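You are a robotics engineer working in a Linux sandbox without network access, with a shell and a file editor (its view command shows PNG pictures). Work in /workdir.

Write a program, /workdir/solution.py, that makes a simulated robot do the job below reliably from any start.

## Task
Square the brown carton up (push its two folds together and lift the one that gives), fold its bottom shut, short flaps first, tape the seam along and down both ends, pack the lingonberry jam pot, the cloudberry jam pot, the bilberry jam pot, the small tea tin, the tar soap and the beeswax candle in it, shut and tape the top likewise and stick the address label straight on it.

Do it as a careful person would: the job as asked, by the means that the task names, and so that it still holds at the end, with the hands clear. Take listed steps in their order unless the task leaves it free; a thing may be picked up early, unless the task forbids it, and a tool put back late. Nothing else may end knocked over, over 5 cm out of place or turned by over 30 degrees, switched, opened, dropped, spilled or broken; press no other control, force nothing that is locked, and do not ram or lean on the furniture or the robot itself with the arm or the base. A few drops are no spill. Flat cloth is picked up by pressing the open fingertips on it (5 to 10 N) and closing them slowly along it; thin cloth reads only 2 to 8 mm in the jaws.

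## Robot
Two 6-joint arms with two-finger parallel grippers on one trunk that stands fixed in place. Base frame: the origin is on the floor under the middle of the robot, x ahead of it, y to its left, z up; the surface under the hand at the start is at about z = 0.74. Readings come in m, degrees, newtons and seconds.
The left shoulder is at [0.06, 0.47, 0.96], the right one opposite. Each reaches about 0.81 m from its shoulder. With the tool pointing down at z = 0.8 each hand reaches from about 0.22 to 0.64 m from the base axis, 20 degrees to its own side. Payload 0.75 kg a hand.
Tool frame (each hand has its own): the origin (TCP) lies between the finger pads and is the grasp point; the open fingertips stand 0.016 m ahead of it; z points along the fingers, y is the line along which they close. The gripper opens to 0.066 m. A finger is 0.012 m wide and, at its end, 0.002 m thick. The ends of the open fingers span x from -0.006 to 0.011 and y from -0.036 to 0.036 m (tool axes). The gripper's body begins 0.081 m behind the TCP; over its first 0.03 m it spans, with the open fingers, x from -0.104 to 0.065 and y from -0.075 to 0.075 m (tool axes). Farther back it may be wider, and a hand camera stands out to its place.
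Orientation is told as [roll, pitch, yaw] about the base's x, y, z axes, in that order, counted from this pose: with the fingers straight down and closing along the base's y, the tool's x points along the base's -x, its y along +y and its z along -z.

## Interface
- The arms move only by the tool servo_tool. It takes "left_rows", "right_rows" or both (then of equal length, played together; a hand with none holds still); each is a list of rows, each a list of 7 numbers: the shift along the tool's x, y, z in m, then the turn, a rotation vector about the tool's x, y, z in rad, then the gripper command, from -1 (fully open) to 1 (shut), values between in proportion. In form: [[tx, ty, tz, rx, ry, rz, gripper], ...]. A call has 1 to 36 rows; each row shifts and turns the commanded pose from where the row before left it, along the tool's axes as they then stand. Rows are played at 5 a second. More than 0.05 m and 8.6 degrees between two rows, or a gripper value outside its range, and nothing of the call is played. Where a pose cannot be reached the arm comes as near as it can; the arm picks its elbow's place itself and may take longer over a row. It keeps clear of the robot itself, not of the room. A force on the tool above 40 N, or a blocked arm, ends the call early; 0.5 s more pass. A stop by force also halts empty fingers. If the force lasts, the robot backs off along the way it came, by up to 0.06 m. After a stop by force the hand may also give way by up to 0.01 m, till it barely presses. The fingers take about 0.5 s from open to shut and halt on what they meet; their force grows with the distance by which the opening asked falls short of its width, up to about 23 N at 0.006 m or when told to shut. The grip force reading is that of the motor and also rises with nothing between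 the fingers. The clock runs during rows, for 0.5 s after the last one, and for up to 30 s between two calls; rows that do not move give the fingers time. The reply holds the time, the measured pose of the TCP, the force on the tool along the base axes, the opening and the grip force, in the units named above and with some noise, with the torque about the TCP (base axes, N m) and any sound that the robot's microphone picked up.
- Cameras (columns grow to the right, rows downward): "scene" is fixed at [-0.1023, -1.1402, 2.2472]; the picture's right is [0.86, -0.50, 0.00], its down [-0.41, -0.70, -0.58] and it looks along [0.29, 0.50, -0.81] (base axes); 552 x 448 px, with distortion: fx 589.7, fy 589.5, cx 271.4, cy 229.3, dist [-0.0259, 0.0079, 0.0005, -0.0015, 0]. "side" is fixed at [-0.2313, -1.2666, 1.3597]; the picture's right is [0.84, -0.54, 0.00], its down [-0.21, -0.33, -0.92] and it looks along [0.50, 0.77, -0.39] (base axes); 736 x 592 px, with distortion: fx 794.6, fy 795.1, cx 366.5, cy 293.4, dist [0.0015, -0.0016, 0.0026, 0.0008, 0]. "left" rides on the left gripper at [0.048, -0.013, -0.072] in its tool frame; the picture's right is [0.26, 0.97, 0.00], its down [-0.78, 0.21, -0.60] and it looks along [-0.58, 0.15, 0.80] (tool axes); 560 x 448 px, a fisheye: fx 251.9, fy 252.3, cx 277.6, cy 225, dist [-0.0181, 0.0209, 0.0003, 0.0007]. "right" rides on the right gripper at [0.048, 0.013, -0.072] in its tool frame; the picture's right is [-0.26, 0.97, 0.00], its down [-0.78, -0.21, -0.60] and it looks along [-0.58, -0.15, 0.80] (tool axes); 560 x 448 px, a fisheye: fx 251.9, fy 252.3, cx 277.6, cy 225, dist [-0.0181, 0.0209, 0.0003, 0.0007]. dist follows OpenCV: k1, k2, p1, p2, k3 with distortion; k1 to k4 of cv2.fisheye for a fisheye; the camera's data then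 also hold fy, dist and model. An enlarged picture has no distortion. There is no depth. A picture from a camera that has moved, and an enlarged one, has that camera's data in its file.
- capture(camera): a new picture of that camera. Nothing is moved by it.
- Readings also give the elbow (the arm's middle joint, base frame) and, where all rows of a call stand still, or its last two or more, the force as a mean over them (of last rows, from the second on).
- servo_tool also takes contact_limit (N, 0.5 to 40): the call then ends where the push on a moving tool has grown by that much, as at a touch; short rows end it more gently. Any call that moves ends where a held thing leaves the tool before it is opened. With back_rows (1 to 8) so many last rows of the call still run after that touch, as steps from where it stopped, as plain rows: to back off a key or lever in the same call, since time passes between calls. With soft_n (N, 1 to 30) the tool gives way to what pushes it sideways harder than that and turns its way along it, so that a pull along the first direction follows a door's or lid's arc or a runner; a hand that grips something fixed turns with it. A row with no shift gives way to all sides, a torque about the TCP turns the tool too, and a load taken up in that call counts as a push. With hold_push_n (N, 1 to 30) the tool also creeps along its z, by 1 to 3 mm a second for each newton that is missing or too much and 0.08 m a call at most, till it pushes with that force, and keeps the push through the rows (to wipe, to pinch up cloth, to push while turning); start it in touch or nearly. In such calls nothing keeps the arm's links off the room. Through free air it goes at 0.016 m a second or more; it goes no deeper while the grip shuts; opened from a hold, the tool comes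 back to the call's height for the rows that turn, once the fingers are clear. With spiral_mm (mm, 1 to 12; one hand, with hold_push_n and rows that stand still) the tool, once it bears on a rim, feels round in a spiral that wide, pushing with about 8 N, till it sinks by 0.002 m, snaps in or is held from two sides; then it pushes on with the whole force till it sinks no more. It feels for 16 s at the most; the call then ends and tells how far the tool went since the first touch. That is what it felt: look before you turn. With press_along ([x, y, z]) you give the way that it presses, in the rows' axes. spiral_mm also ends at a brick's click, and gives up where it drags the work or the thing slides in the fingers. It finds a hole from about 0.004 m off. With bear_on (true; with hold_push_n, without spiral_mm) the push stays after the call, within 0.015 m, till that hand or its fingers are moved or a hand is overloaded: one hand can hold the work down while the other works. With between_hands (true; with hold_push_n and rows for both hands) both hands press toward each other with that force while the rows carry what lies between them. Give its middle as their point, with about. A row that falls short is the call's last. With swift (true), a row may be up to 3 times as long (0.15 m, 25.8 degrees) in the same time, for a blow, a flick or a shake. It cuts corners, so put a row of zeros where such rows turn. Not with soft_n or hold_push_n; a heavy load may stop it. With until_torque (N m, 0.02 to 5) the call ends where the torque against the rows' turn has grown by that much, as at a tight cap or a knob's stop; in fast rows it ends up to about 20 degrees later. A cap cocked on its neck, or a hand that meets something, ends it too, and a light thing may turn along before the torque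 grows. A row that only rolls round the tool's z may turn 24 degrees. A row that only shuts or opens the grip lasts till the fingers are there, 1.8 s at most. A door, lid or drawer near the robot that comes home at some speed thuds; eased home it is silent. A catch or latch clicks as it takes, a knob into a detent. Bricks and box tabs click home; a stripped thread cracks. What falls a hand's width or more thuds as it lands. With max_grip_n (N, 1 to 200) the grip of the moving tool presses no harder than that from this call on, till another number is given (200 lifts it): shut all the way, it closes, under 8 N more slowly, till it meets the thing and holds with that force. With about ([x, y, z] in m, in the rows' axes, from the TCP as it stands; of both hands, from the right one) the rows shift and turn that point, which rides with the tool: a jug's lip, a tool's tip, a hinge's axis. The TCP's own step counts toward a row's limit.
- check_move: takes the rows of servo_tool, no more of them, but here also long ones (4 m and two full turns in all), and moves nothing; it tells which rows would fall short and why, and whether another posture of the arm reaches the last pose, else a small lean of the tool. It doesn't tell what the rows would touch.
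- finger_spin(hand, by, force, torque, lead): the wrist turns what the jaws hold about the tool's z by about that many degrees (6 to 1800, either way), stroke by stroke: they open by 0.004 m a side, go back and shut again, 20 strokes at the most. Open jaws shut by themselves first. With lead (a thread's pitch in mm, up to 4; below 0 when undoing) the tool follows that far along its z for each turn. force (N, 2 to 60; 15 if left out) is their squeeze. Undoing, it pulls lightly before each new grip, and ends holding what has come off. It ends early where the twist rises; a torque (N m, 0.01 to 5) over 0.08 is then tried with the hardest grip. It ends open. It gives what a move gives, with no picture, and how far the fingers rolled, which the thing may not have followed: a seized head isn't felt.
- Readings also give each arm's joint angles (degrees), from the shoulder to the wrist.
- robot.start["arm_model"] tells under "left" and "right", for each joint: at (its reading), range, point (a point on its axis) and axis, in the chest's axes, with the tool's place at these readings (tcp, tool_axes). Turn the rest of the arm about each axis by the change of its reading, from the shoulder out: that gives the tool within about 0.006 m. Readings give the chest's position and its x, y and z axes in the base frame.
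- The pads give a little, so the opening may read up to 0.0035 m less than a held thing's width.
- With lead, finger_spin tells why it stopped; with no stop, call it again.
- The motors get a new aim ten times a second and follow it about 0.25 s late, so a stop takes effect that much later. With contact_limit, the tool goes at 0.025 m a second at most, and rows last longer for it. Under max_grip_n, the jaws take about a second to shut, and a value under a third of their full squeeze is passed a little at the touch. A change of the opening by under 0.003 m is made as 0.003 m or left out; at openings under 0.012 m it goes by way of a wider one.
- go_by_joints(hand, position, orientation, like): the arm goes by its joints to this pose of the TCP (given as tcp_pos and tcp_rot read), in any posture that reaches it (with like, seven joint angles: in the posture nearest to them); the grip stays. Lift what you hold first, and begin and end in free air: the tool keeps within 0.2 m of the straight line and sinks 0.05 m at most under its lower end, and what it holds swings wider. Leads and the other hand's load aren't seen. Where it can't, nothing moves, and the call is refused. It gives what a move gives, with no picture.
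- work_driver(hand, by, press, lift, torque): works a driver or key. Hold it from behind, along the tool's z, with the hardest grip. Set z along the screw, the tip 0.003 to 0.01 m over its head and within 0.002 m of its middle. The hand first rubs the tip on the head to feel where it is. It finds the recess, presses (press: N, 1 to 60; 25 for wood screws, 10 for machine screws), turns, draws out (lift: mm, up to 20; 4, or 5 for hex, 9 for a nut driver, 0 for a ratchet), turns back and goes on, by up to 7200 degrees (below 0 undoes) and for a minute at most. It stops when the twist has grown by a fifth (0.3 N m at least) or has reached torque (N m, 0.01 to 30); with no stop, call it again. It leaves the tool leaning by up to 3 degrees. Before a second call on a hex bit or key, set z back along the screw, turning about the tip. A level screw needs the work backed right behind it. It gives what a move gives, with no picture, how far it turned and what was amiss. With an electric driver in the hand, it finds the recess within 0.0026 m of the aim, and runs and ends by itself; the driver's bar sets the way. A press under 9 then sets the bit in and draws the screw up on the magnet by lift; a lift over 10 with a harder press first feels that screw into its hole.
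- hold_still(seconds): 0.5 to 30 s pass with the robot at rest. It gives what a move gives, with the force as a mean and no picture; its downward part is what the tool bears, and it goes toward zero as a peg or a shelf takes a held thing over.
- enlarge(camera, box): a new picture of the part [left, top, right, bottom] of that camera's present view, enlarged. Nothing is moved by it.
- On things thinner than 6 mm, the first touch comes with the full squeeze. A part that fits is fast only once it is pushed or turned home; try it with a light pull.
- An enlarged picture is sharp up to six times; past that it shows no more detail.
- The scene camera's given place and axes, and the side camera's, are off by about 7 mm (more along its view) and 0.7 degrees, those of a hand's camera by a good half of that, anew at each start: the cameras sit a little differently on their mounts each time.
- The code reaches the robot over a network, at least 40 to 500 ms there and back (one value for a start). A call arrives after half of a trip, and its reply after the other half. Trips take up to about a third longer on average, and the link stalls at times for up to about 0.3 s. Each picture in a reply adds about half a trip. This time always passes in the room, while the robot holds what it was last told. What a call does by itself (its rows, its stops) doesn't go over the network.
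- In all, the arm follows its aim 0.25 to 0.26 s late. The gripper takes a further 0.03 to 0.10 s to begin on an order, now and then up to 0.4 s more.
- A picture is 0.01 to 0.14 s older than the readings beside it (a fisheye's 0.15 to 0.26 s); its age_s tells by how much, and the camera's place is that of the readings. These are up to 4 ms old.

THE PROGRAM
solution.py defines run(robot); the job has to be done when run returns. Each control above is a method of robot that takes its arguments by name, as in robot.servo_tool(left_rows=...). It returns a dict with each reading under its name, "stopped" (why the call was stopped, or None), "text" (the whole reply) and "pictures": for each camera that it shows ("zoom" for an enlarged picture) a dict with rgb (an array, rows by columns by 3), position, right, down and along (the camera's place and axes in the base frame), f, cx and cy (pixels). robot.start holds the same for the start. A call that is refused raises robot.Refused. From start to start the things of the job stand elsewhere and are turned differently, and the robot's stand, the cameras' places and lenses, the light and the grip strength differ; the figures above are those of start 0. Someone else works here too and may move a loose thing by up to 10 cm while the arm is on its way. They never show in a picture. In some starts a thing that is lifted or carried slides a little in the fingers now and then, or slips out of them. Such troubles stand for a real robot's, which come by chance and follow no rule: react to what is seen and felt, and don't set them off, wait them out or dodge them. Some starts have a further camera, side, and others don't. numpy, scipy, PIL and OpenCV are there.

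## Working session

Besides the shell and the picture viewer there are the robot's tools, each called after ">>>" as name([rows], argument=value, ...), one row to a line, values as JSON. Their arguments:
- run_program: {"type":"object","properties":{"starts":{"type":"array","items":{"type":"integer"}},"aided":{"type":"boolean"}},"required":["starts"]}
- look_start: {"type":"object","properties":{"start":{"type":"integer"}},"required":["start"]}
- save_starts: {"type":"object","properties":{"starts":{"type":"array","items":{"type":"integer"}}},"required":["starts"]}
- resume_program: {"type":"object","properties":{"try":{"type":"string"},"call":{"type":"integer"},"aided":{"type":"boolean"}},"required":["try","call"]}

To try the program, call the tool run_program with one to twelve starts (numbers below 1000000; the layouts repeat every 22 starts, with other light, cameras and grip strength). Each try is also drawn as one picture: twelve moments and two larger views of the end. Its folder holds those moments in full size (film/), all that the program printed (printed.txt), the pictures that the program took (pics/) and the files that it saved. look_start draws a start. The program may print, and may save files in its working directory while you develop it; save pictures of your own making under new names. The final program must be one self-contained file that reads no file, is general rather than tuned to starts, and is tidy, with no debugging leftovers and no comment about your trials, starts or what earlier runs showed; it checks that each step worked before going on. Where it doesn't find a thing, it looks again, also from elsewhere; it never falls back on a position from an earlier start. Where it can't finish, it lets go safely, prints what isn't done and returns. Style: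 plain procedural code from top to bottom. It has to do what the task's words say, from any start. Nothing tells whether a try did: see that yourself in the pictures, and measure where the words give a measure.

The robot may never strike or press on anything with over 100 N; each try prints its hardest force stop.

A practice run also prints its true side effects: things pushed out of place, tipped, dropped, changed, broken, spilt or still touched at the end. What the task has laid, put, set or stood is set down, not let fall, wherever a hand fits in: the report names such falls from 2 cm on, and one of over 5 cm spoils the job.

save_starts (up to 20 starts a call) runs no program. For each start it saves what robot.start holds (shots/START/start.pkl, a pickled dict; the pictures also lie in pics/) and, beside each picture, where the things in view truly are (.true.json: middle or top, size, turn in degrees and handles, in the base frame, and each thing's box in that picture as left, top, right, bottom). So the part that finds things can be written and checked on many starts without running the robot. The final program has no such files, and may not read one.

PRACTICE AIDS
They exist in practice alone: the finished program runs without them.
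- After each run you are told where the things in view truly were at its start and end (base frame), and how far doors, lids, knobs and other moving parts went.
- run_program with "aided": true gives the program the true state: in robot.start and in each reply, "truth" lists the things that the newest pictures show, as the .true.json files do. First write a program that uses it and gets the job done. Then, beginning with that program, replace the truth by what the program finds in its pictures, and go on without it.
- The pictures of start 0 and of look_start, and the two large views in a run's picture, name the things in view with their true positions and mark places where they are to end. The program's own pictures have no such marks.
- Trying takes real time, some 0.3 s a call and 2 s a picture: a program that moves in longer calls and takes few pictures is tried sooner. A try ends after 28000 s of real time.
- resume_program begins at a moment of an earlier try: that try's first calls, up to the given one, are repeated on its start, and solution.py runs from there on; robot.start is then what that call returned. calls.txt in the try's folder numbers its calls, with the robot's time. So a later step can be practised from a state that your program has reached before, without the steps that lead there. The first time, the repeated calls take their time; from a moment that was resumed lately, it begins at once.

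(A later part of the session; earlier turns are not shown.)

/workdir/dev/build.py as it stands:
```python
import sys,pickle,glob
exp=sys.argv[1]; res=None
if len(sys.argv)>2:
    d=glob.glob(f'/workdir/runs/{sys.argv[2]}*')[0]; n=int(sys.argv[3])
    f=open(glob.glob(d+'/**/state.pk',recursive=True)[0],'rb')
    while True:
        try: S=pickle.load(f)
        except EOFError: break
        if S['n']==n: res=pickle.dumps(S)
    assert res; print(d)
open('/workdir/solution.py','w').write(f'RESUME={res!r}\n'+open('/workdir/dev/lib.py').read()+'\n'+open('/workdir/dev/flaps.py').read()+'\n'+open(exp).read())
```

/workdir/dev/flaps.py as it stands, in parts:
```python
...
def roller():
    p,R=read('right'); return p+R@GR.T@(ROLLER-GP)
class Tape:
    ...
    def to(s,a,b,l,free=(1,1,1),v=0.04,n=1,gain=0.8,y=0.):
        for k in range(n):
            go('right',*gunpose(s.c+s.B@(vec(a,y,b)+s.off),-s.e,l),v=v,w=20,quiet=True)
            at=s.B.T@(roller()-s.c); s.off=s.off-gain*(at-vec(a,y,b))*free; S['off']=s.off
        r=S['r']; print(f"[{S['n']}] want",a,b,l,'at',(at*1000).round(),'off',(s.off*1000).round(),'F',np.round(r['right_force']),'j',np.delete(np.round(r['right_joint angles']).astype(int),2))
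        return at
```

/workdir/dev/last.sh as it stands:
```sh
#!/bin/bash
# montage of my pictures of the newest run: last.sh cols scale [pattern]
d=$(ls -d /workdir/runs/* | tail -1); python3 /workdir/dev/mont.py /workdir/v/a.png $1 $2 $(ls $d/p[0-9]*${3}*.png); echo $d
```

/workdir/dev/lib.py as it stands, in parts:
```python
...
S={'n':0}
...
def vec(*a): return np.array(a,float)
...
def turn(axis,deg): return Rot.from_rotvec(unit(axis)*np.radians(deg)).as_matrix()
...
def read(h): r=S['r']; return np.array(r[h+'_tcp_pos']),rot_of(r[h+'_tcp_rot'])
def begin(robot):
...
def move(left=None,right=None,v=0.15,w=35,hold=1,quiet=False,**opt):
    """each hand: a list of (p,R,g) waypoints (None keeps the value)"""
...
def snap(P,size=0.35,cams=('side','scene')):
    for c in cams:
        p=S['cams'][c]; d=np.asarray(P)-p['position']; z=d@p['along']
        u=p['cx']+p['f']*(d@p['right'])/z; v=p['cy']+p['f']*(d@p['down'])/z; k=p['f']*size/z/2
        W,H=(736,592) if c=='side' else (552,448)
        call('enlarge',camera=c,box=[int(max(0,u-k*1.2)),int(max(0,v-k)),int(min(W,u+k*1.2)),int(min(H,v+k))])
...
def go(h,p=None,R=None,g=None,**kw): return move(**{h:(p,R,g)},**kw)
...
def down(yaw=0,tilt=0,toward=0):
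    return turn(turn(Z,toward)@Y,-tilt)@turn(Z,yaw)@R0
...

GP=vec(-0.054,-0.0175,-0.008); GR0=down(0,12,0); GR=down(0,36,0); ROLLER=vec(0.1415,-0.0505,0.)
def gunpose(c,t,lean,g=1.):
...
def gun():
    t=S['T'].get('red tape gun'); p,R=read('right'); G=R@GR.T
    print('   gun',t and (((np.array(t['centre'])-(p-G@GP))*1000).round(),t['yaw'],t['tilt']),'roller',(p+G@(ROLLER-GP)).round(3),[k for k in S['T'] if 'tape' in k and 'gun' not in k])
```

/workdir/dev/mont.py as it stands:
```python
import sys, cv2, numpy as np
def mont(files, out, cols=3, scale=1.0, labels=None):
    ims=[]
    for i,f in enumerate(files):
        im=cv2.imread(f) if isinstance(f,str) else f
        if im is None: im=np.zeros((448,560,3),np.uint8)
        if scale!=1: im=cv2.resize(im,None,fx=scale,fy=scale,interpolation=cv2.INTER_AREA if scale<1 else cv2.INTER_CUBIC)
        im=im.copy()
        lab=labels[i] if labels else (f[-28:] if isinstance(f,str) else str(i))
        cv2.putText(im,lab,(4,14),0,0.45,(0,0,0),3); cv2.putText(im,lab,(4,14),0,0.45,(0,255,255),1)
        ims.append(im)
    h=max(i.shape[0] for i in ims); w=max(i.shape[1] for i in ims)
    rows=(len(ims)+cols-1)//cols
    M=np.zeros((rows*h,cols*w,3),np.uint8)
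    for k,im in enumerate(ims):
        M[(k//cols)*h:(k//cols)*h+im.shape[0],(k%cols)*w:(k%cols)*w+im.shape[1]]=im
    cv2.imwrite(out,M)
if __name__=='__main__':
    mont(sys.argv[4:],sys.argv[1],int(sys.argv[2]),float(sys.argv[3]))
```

>>> resume_program(try="044_start11", call=144, aided=true)

```text
start 11: the program ran to its end; ended at 275 s after 18 calls; force stops 0; side effects: parcel back bottom is still touched; parcel gun is still touched; parcel front bottom is still touched; picture: runs/046_start11/film.png
truly, at the start (base frame, m): brown carton middle [0.463, -0.125, 0.742], turned -96.0 degrees; lingonberry jam pot middle [0.582, 0.04, 0.771], turned -177.0 degrees; brown carton inside top [0.422, -0.121, 0.818], turned -96.0 degrees; cloudberry jam pot middle [0.36, 0.078, 0.771], turned 178.0 degrees; bilberry jam pot middle [0.352, 0.171, 0.771], turned 70.0 degrees; small tea tin middle [0.45, 0.185, 0.774], turned -1.0 degrees; tar soap middle [0.494, 0.282, 0.753], turned -86.0 degrees; beeswax candle middle [0.452, 0.042, 0.769], turned -46.0 degrees; address label middle [0.625, 0.159, 0.815], turned -93.0 degrees; brown carton left bottom flap middle [0.384, -0.087, 0.748], turned to 0.0 degrees (shut 90.0, open 0.0); brown carton front bottom flap middle [0.378, -0.117, 0.742], turned to 0.0 degrees (shut 90.0, open 0.0); brown carton left wall middle [0.466, -0.095, 0.748], turned to 2.0 degrees (shut 90.0, open 0.0); brown carton back bottom flap middle [0.363, -0.266, 0.751], turned to 0.0 degrees (shut 90.0, open 0.0); brown carton right bottom flap middle [0.364, -0.296, 0.744], turned to -0.0 degrees (shut 90.0, open 0.0); brown carton back wall middle [0.449, -0.274, 0.751], turned to 178.0 degrees (shut 90.0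, open 0.0); brown carton right wall middle [0.446, -0.304, 0.744], turned to 2.0 degrees (shut 90.0, open 0.0)
truly, at the end (base frame, m): brown carton middle [0.374, 0.013, 0.864], turned 176.0 degrees; lingonberry jam pot middle [0.592, 0.039, 0.771], turned 179.0 degrees; brown carton inside top [0.368, -0.064, 0.906], turned 176.0 degrees; cloudberry jam pot middle [0.418, 0.371, 0.771], turned 176.0 degrees; bilberry jam pot middle [0.352, 0.171, 0.771], turned 70.0 degrees; small tea tin middle [0.45, 0.185, 0.774], turned -1.0 degrees; tar soap middle [0.494, 0.282, 0.753], turned -86.0 degrees; beeswax candle middle [0.331, 0.297, 0.769], turned -47.0 degrees; address label middle [0.625, 0.159, 0.815], turned -93.0 degrees; brown carton right bottom flap middle [0.296, -0.06, 0.908], turned to 90.0 degrees (shut 90.0, open 0.0); brown carton back bottom flap middle [0.359, -0.102, 0.912], turned to 90.3 degrees (shut 90.0, open 0.0); brown carton right wall middle [0.258, -0.056, 0.864], turned to 87.4 degrees (shut 90.0, open 0.0); red tape gun middle [0.432, -0.067, 1.075], turned -30.0 degrees; brown carton front bottom flap middle [0.371, -0.025, 0.913], turned to 89.0 degrees (shut 90.0, open 0.0); brown carton back wall middle [0.356, -0.14, 0.864], turned to 92.6 degrees (shut 90.0, open 0.0); brown carton left bottom flap middle [0.433, -0.067, 0.908], turned to 90.0 degrees (shut 90.0, open 0.0)
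truly, parts that move: brown carton left bottom flap turns from 90 (shut) to 0 (open) degrees: 0 at the start, 0 to 90 on the way, 90 at the end; brown carton front bottom flap turns from 90 (shut) to 0 (open) degrees: 0 at the start, 0 to 89 on the way, 89 at the end; brown carton left wall turns from 90 (shut) to 0 (open) degrees: 2 at the start, 2 to 2 on the way, 2 at the end; brown carton back bottom flap turns from 90 (shut) to 0 (open) degrees: 0 at the start, 0 to 90.3 on the way, 90.3 at the end; brown carton right bottom flap turns from 90 (shut) to 0 (open) degrees: -0 at the start, -0 to 90 on the way, 90 at the end; brown carton back wall turns from 90 (shut) to 0 (open) degrees: 178 at the start, 92.6 to 178 on the way, 92.6 at the end; brown carton right wall turns from 90 (shut) to 0 (open) degrees: 2 at the start, 2 to 87.4 on the way, 87.4 at the end
[147] want 0.16 -0.04 3 at [153.  -4. -47.] off [0. 0. 0.] F [-16.  -9.  -8.] j [ 27  37  48  47  68 111]
[149] want 0.135 -0.04 3 at [136.  -1. -28.] off [ 4.  6. 11.] F [-14.  -8. -10.] j [ 29  33  52  46  66 113]
[150] want 0.113 -0.04 3 at [125.  -7. -54.] off [ 4. 12. 22.] F [21. 10. -2.] j [ 30  30  61  47  62 109]
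   gun (array([-1., -4., -4.]), -77.0, 86) roller [ 0.489 -0.079  0.86 ] []
[152] want 0.113 -0.02 3 at [124.  -0. -17.] off [ 4. 12. 19.] F [-4. -4. -9.] j [ 30  30  54  44  65 114]
[153] want 0.113 0.0 3 at [118.   4.  12.] off [4. 8. 9.] F [-12.  -8. -10.] j [ 31  30  49  44  68 118]
   gun (array([-0., -5., -4.]), -64.0, 87) roller [ 0.483 -0.067  0.926] []
[155] want 0.108 0.009 3 at [121.  -2.  -5.] off [ 4. 10. 20.] F [19. 10.  1.] j [ 30  30  52  44  68 116]
[156] want 0.095 0.012 5 at [105.   0.  12.] off [ 4. 10. 20.] F [18. 10.  2.] j [ 32  26  56  42  65 117]
   gun (array([ 1., -7., -4.]), -58.0, 83) roller [ 0.47  -0.071  0.926] []
[159] want 0.07 0.002 8 at [92.  0. 12.] off [ 4. 10. 20.] F [15.  7.  4.] j [ 35  17  70  42  56 111]
[160] want 0.03 0.002 10 at [37.  7. 14.] off [ 4.  4. 20.] F [10.  8.  4.] j [ 40   9  82  41  50 114]
   gun (array([ 6., -8., -2.]), -30.0, 81) roller [ 0.402 -0.059  0.928] []
```

```bash
cd /workdir && dev/last.sh 3 0.7
```

```text
/workdir/runs/046_start11
```

View /workdir/v/a.png

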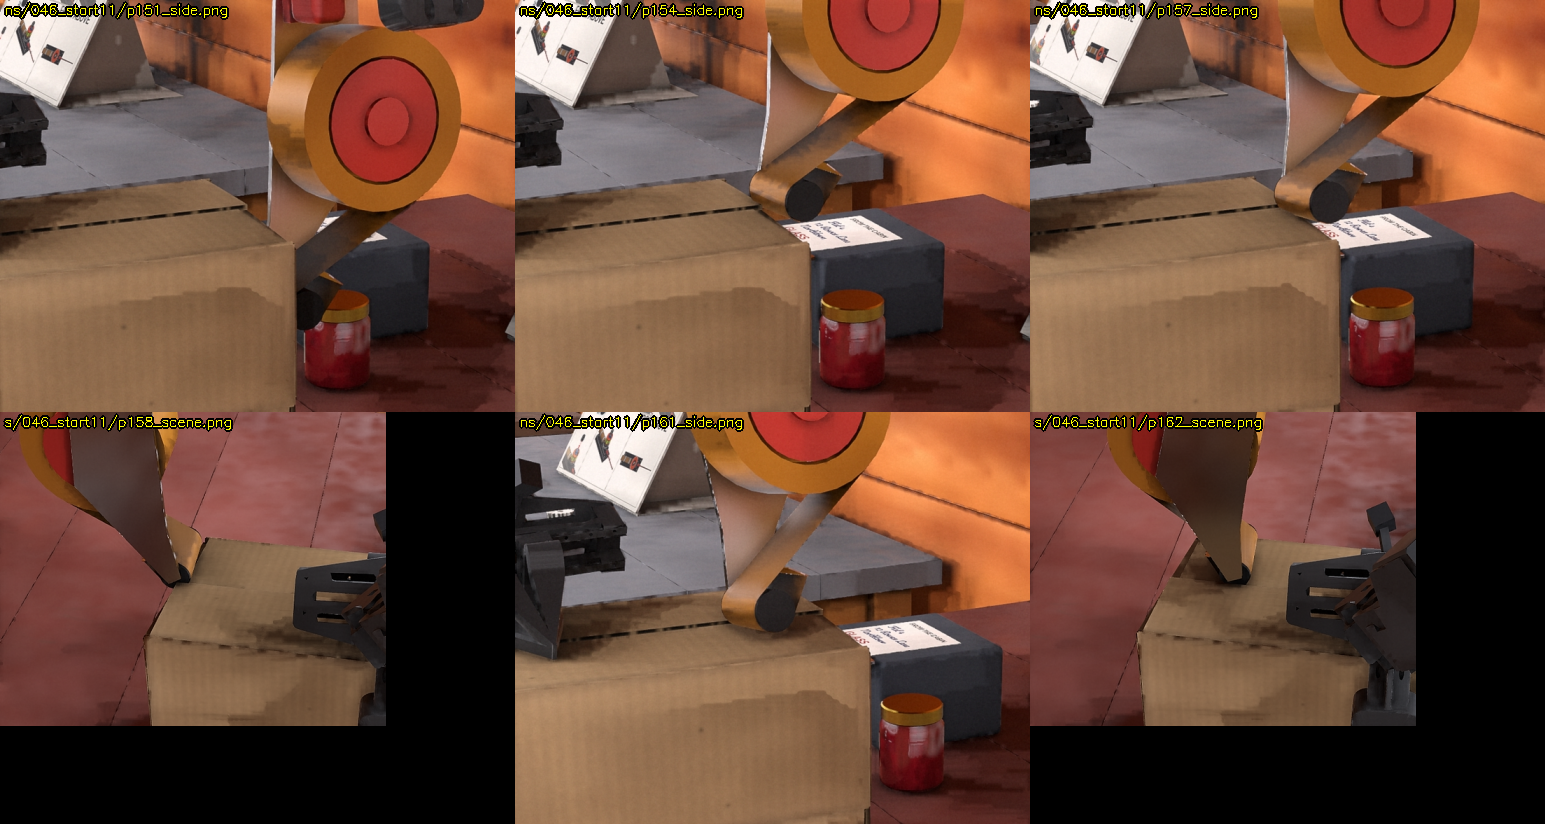

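```bash
cd /workdir && cat >> dev/flaps.py <<'EOF'
def press(h,d,N,ways,**k):
    r=move(**{h:ways},hold_push_n=N,press_along=[float(x) for x in S[h][1].T@d],quiet=True,**k)
    print('   press err',((read(h)[0]-S[h][0])*1000).round(),'F',np.round(r[h+'_force']))
    return r
EOF
cat > dev/e.py <<'EOF'
def run(robot):
    begin(robot)
    c=vec(0.365,-0.0635,0.914); e=turn(Z,-4)@X; f=np.cross(Z,e); T=Tape(c,e)
    def look(a=0.08,cams=('side',)): snap(c+a*e,0.25,cams); gun(); print('  at',(T.B.T@(roller()-c)*1000).round())
    T.to(0.095,0.025,10,(0,0,0)); T.to(0.09,0.012,10,(0,0,0))
    press('right',-Z,10,[(None,)],hold=10); look()
    press('right',-Z,10,[(S['right'][0]-0.08*e,)],v=0.03); look(0.05,('side','scene'))
    go('right',S['right'][0]+0.05*Z); look(0.05,('side','scene'))
EOF
python3 dev/build.py dev/e.py 046 162 && python3 dev/dry.py | tail -1
```

```text
/workdir/runs/046_start11
dry ok 172
```

>>> resume_program(try="046_start11", call=162, aided=true)

```text
start 11: the program ran to its end; ended at 286 s after 10 calls; force stops 0; side effects: parcel back bottom is still touched; parcel gun is still touched; parcel front bottom is still touched; picture: runs/047_start11/film.png
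truly, at the start (base frame, m): brown carton middle [0.463, -0.125, 0.742], turned -96.0 degrees; lingonberry jam pot middle [0.582, 0.04, 0.771], turned -177.0 degrees; brown carton inside top [0.422, -0.121, 0.818], turned -96.0 degrees; cloudberry jam pot middle [0.36, 0.078, 0.771], turned 178.0 degrees; bilberry jam pot middle [0.352, 0.171, 0.771], turned 70.0 degrees; small tea tin middle [0.45, 0.185, 0.774], turned -1.0 degrees; tar soap middle [0.494, 0.282, 0.753], turned -86.0 degrees; beeswax candle middle [0.452, 0.042, 0.769], turned -46.0 degrees; address label middle [0.625, 0.159, 0.815], turned -93.0 degrees; brown carton left bottom flap middle [0.384, -0.087, 0.748], turned to 0.0 degrees (shut 90.0, open 0.0); brown carton front bottom flap middle [0.378, -0.117, 0.742], turned to 0.0 degrees (shut 90.0, open 0.0); brown carton left wall middle [0.466, -0.095, 0.748], turned to 2.0 degrees (shut 90.0, open 0.0); brown carton back bottom flap middle [0.363, -0.266, 0.751], turned to 0.0 degrees (shut 90.0, open 0.0); brown carton right bottom flap middle [0.364, -0.296, 0.744], turned to -0.0 degrees (shut 90.0, open 0.0); brown carton back wall middle [0.449, -0.274, 0.751], turned to 178.0 degrees (shut 90.0, open 0.0); brown carton right wall middle [0.446, -0.304, 0.744], turned to 2.0 degrees (shut 90.0, open 0.0)
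truly, at the end (base frame, m): brown carton middle [0.374, 0.013, 0.864], turned 176.0 degrees; lingonberry jam pot middle [0.592, 0.039, 0.771], turned 179.0 degrees; brown carton inside top [0.368, -0.064, 0.906], turned 176.0 degrees; cloudberry jam pot middle [0.418, 0.371, 0.771], turned 176.0 degrees; bilberry jam pot middle [0.352, 0.171, 0.771], turned 70.0 degrees; small tea tin middle [0.45, 0.185, 0.774], turned -1.0 degrees; tar soap middle [0.494, 0.282, 0.753], turned -86.0 degrees; beeswax candle middle [0.331, 0.297, 0.769], turned -47.0 degrees; address label middle [0.625, 0.159, 0.815], turned -93.0 degrees; brown carton right bottom flap middle [0.296, -0.06, 0.908], turned to 90.0 degrees (shut 90.0, open 0.0); brown carton back bottom flap middle [0.359, -0.102, 0.912], turned to 90.3 degrees (shut 90.0, open 0.0); brown carton right wall middle [0.258, -0.056, 0.864], turned to 87.4 degrees (shut 90.0, open 0.0); red tape gun middle [0.402, -0.07, 1.092], turned -35.0 degrees; brown carton front bottom flap middle [0.371, -0.025, 0.913], turned to 89.0 degrees (shut 90.0, open 0.0); brown carton back wall middle [0.356, -0.14, 0.864], turned to 92.6 degrees (shut 90.0, open 0.0); brown carton left bottom flap middle [0.433, -0.067, 0.908], turned to 90.0 degrees (shut 90.0, open 0.0)
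truly, parts that move: brown carton left bottom flap turns from 90 (shut) to 0 (open) degrees: 0 at the start, 0 to 90 on the way, 90 at the end; brown carton front bottom flap turns from 90 (shut) to 0 (open) degrees: 0 at the start, 0 to 89 on the way, 89 at the end; brown carton left wall turns from 90 (shut) to 0 (open) degrees: 2 at the start, 2 to 2 on the way, 2 at the end; brown carton back bottom flap turns from 90 (shut) to 0 (open) degrees: 0 at the start, 0 to 90.3 on the way, 90.3 at the end; brown carton right bottom flap turns from 90 (shut) to 0 (open) degrees: -0 at the start, -0 to 90 on the way, 90 at the end; brown carton back wall turns from 90 (shut) to 0 (open) degrees: 178 at the start, 92.6 to 178 on the way, 92.6 at the end; brown carton right wall turns from 90 (shut) to 0 (open) degrees: 2 at the start, 2 to 87.4 on the way, 87.4 at the end
[163] want 0.095 0.025 10 at [92.  0. 38.] off [ 4.  4. 20.] F [-12.  -8. -11.] j [ 34  18  64  40  61 116]
[164] want 0.09 0.012 10 at [92. -2. 19.] off [ 4.  4. 20.] F [9. 5. 1.] j [ 34  18  67  41  59 114]
   press err [  1.   1. -15.] F [9. 6. 8.]
   gun (array([ 0., -8., -5.]), -31.0, 84) roller [ 0.46  -0.063  0.931] []
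  at [94.  7. 17.]
   press err [  1.   1. -34.] F [10.  8.  5.]
   gun (array([ -2., -23.,   4.]), -76.0, 65) roller [ 0.379 -0.062  0.912] []
  at [14.  3. -2.]
[170] r p [ 0.378 -0.053  1.15 ] e [ -1  -1 -45] [-1.5  1.2 -0.1] F [ -2  -2 -10] gap 0.0217 j [ 42   6  81  37  53 120]
   gun (array([-0., -6., -7.]), -35.0, 85) roller [ 0.374 -0.066  0.952] []
  at [ 9. -2. 38.]
```

```bash
cd /workdir && dev/last.sh 3 0.7
```

```text
/workdir/runs/047_start11
```

View /workdir/v/a.png

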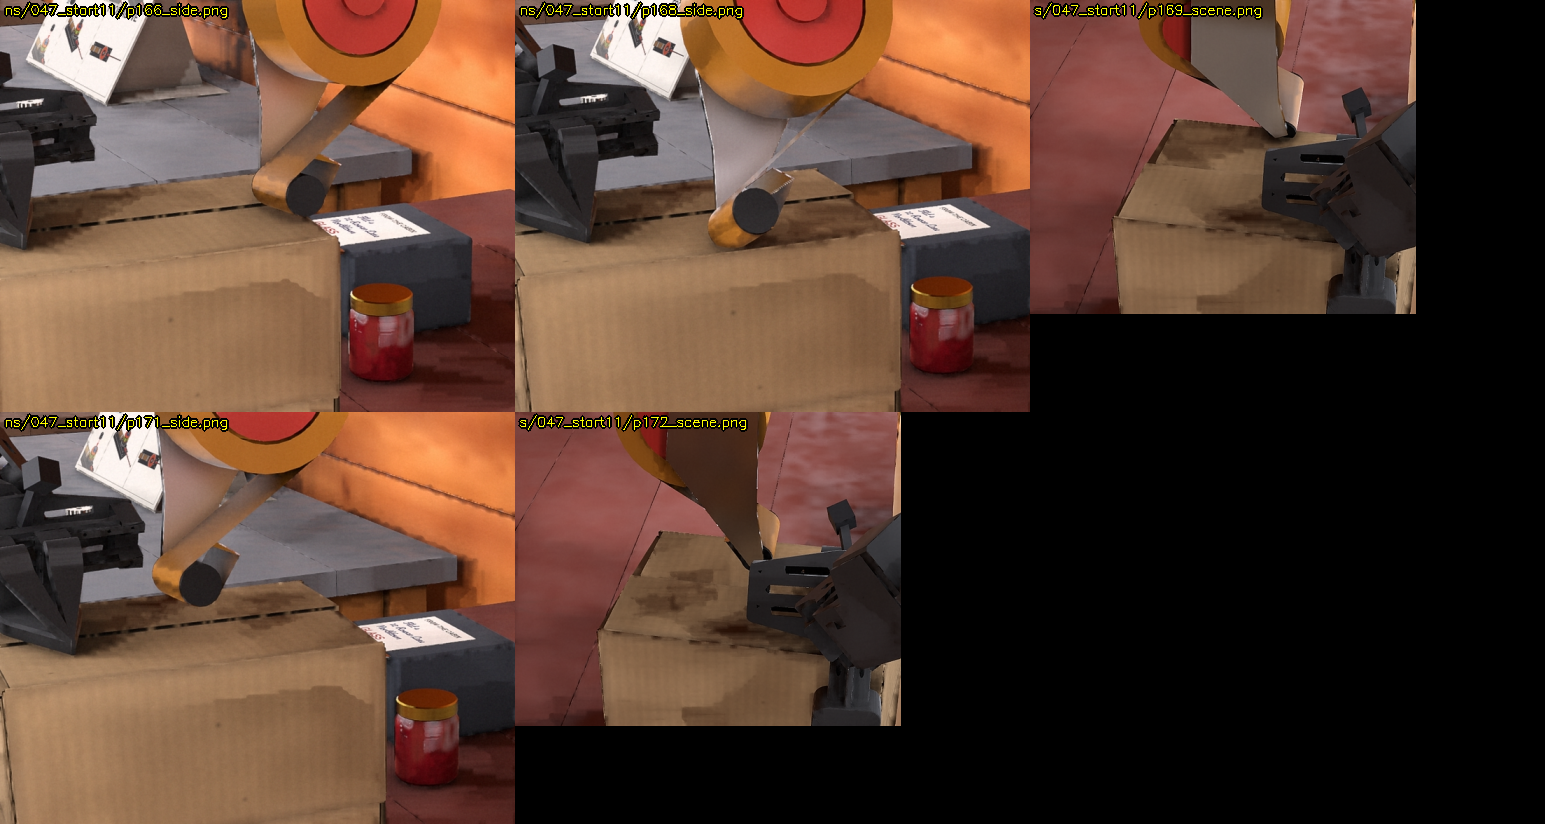

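```bash
cd /workdir
sed -i 's/GR=down(0,36,0)/GR=down(0,30,0)/' dev/lib.py && cat > dev/e.py <<'EOF'
def run(robot):
    begin(robot)
    c=vec(0.365,-0.0635,0.914); e=turn(Z,-4)@X; f=np.cross(Z,e); T=Tape(c,e)
    def look(a=0.08,cams=('side',)): snap(c+a*e,0.25,cams); gun(); print('  at',(T.B.T@(roller()-c)*1000).round())
    T.to(0.095,0.025,30,(0,0,0)); T.to(0.09,0.012,30,(0,0,0)); look()
    press('right',-Z,15,[(None,)],hold=10); look()
    press('right',-Z,15,[(S['right'][0]-0.06*e,)],v=0.03); look(0.05,('side','scene'))
    go('right',S['right'][0]+0.05*Z); look(0.05,('side','scene'))
EOF
python3 dev/build.py dev/e.py 046 162 && python3 dev/dry.py | tail -1
```

```text
/workdir/runs/046_start11
dry ok 173
```

>>> resume_program(try="046_start11", call=162, aided=true)

```text
start 11: the program ran to its end; ended at 285 s after 11 calls; force stops 0; side effects: parcel back bottom is still touched; parcel gun is still touched; parcel front bottom is still touched; picture: runs/048_start11/film.png
truly, at the start (base frame, m): brown carton middle [0.463, -0.125, 0.742], turned -96.0 degrees; lingonberry jam pot middle [0.582, 0.04, 0.771], turned -177.0 degrees; brown carton inside top [0.422, -0.121, 0.818], turned -96.0 degrees; cloudberry jam pot middle [0.36, 0.078, 0.771], turned 178.0 degrees; bilberry jam pot middle [0.352, 0.171, 0.771], turned 70.0 degrees; small tea tin middle [0.45, 0.185, 0.774], turned -1.0 degrees; tar soap middle [0.494, 0.282, 0.753], turned -86.0 degrees; beeswax candle middle [0.452, 0.042, 0.769], turned -46.0 degrees; address label middle [0.625, 0.159, 0.815], turned -93.0 degrees; brown carton left bottom flap middle [0.384, -0.087, 0.748], turned to 0.0 degrees (shut 90.0, open 0.0); brown carton front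 bottom flap middle [0.378, -0.117, 0.742], turned to 0.0 degrees (shut 90.0, open 0.0); brown carton left wall middle [0.466, -0.095, 0.748], turned to 2.0 degrees (shut 90.0, open 0.0); brown carton back bottom flap middle [0.363, -0.266, 0.751], turned to 0.0 degrees (shut 90.0, open 0.0); brown carton right bottom flap middle [0.364, -0.296, 0.744], turned to -0.0 degrees (shut 90.0, open 0.0); brown carton back wall middle [0.449, -0.274, 0.751], turned to 178.0 degrees (shut 90.0, open 0.0); brown carton right wall middle [0.446, -0.304, 0.744], turned to 2.0 degrees (shut 90.0, open 0.0)
truly, at the end (base frame, m): brown carton middle [0.368, 0.016, 0.864], turned 177.0 degrees; lingonberry jam pot middle [0.592, 0.039, 0.771], turned 179.0 degrees; brown carton inside top [0.364, -0.06, 0.906], turned 177.0 degrees; cloudberry jam pot middle [0.418, 0.371, 0.771], turned 176.0 degrees; bilberry jam pot middle [0.352, 0.171, 0.771], turned 70.0 degrees; small tea tin middle [0.45, 0.185, 0.774], turned -1.0 degrees; tar soap middle [0.494, 0.282, 0.753], turned -86.0 degrees; beeswax candle middle [0.331, 0.297, 0.769], turned -47.0 degrees; address label middle [0.625, 0.159, 0.815], turned -93.0 degrees; brown carton right bottom flap middle [0.292, -0.058, 0.908], turned to 90.0 degrees (shut 90.0, open 0.0); brown carton back bottom flap middle [0.356, -0.099, 0.912], turned to 90.3 degrees (shut 90.0, open 0.0); brown carton right wall middle [0.254, -0.055, 0.864], turned to 87.5 degrees (shut 90.0, open 0.0); red tape gun middle [0.388, -0.071, 1.058], turned -15.0 degrees; brown carton front bottom flap middle [0.366, -0.022, 0.913], turned to 88.9 degrees (shut 90.0, open 0.0); brown carton back wall middle [0.354, -0.137, 0.864], turned to 92.5 degrees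 (shut 90.0, open 0.0); brown carton left bottom flap middle [0.43, -0.062, 0.908], turned to 90.0 degrees (shut 90.0, open 0.0)
truly, parts that move: brown carton left bottom flap turns from 90 (shut) to 0 (open) degrees: 0 at the start, 0 to 90 on the way, 90 at the end; brown carton front bottom flap turns from 90 (shut) to 0 (open) degrees: 0 at the start, 0 to 89.6 on the way, 88.9 at the end; brown carton left wall turns from 90 (shut) to 0 (open) degrees: 2 at the start, 2 to 2 on the way, 2 at the end; brown carton back bottom flap turns from 90 (shut) to 0 (open) degrees: 0 at the start, 0 to 90.3 on the way, 90.3 at the end; brown carton right bottom flap turns from 90 (shut) to 0 (open) degrees: -0 at the start, -0 to 90 on the way, 90 at the end; brown carton back wall turns from 90 (shut) to 0 (open) degrees: 178 at the start, 92.5 to 178 on the way, 92.5 at the end; brown carton right wall turns from 90 (shut) to 0 (open) degrees: 2 at the start, 2 to 87.5 on the way, 87.5 at the end
[163] want 0.095 0.025 30 at [93.  1. 23.] off [ 4.  4. 20.] F [10.  9. -2.] j [42  3 94 49 34 90]
[164] want 0.09 0.012 30 at [94.  1. 18.] off [ 4.  4. 20.] F [10.  7.  1.] j [43  3 97 52 32 86]
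   gun (array([ 2., -2., -4.]), -9.0, 84) roller [ 0.459 -0.069  0.932] []
  at [94.  1. 18.]
  !! ['heard: rip']
   press err [  2.  -3. -33.] F [ 2. -0.  3.]
   gun (array([ 2., -6.,  0.]), -14.0, 81) roller [ 0.47  -0.069  0.916] []
  at [105.   1.   2.]
   press err [ 17.  -9. -84.] F [13.  6.  3.]
   gun (array([10., -5., 14.]), -11.0, 79) roller [ 0.438 -0.077  0.872] []
  at [ 74.  -8. -42.]
[171] r p [ 0.338 -0.055  1.082] e [   7   -6 -100] [-2.4 -2.7  0.3] F [ 3  2 -6] gap 0.026 j [ 50  -3 111  59  20  77]
   gun (array([ 8., -5., 12.]), -15.0, 77) roller [ 0.415 -0.075  0.9  ] []
  at [ 51.  -8. -14.]
```

```bash
cd /workdir && dev/last.sh 3 0.7
```

```text
/workdir/runs/048_start11
```

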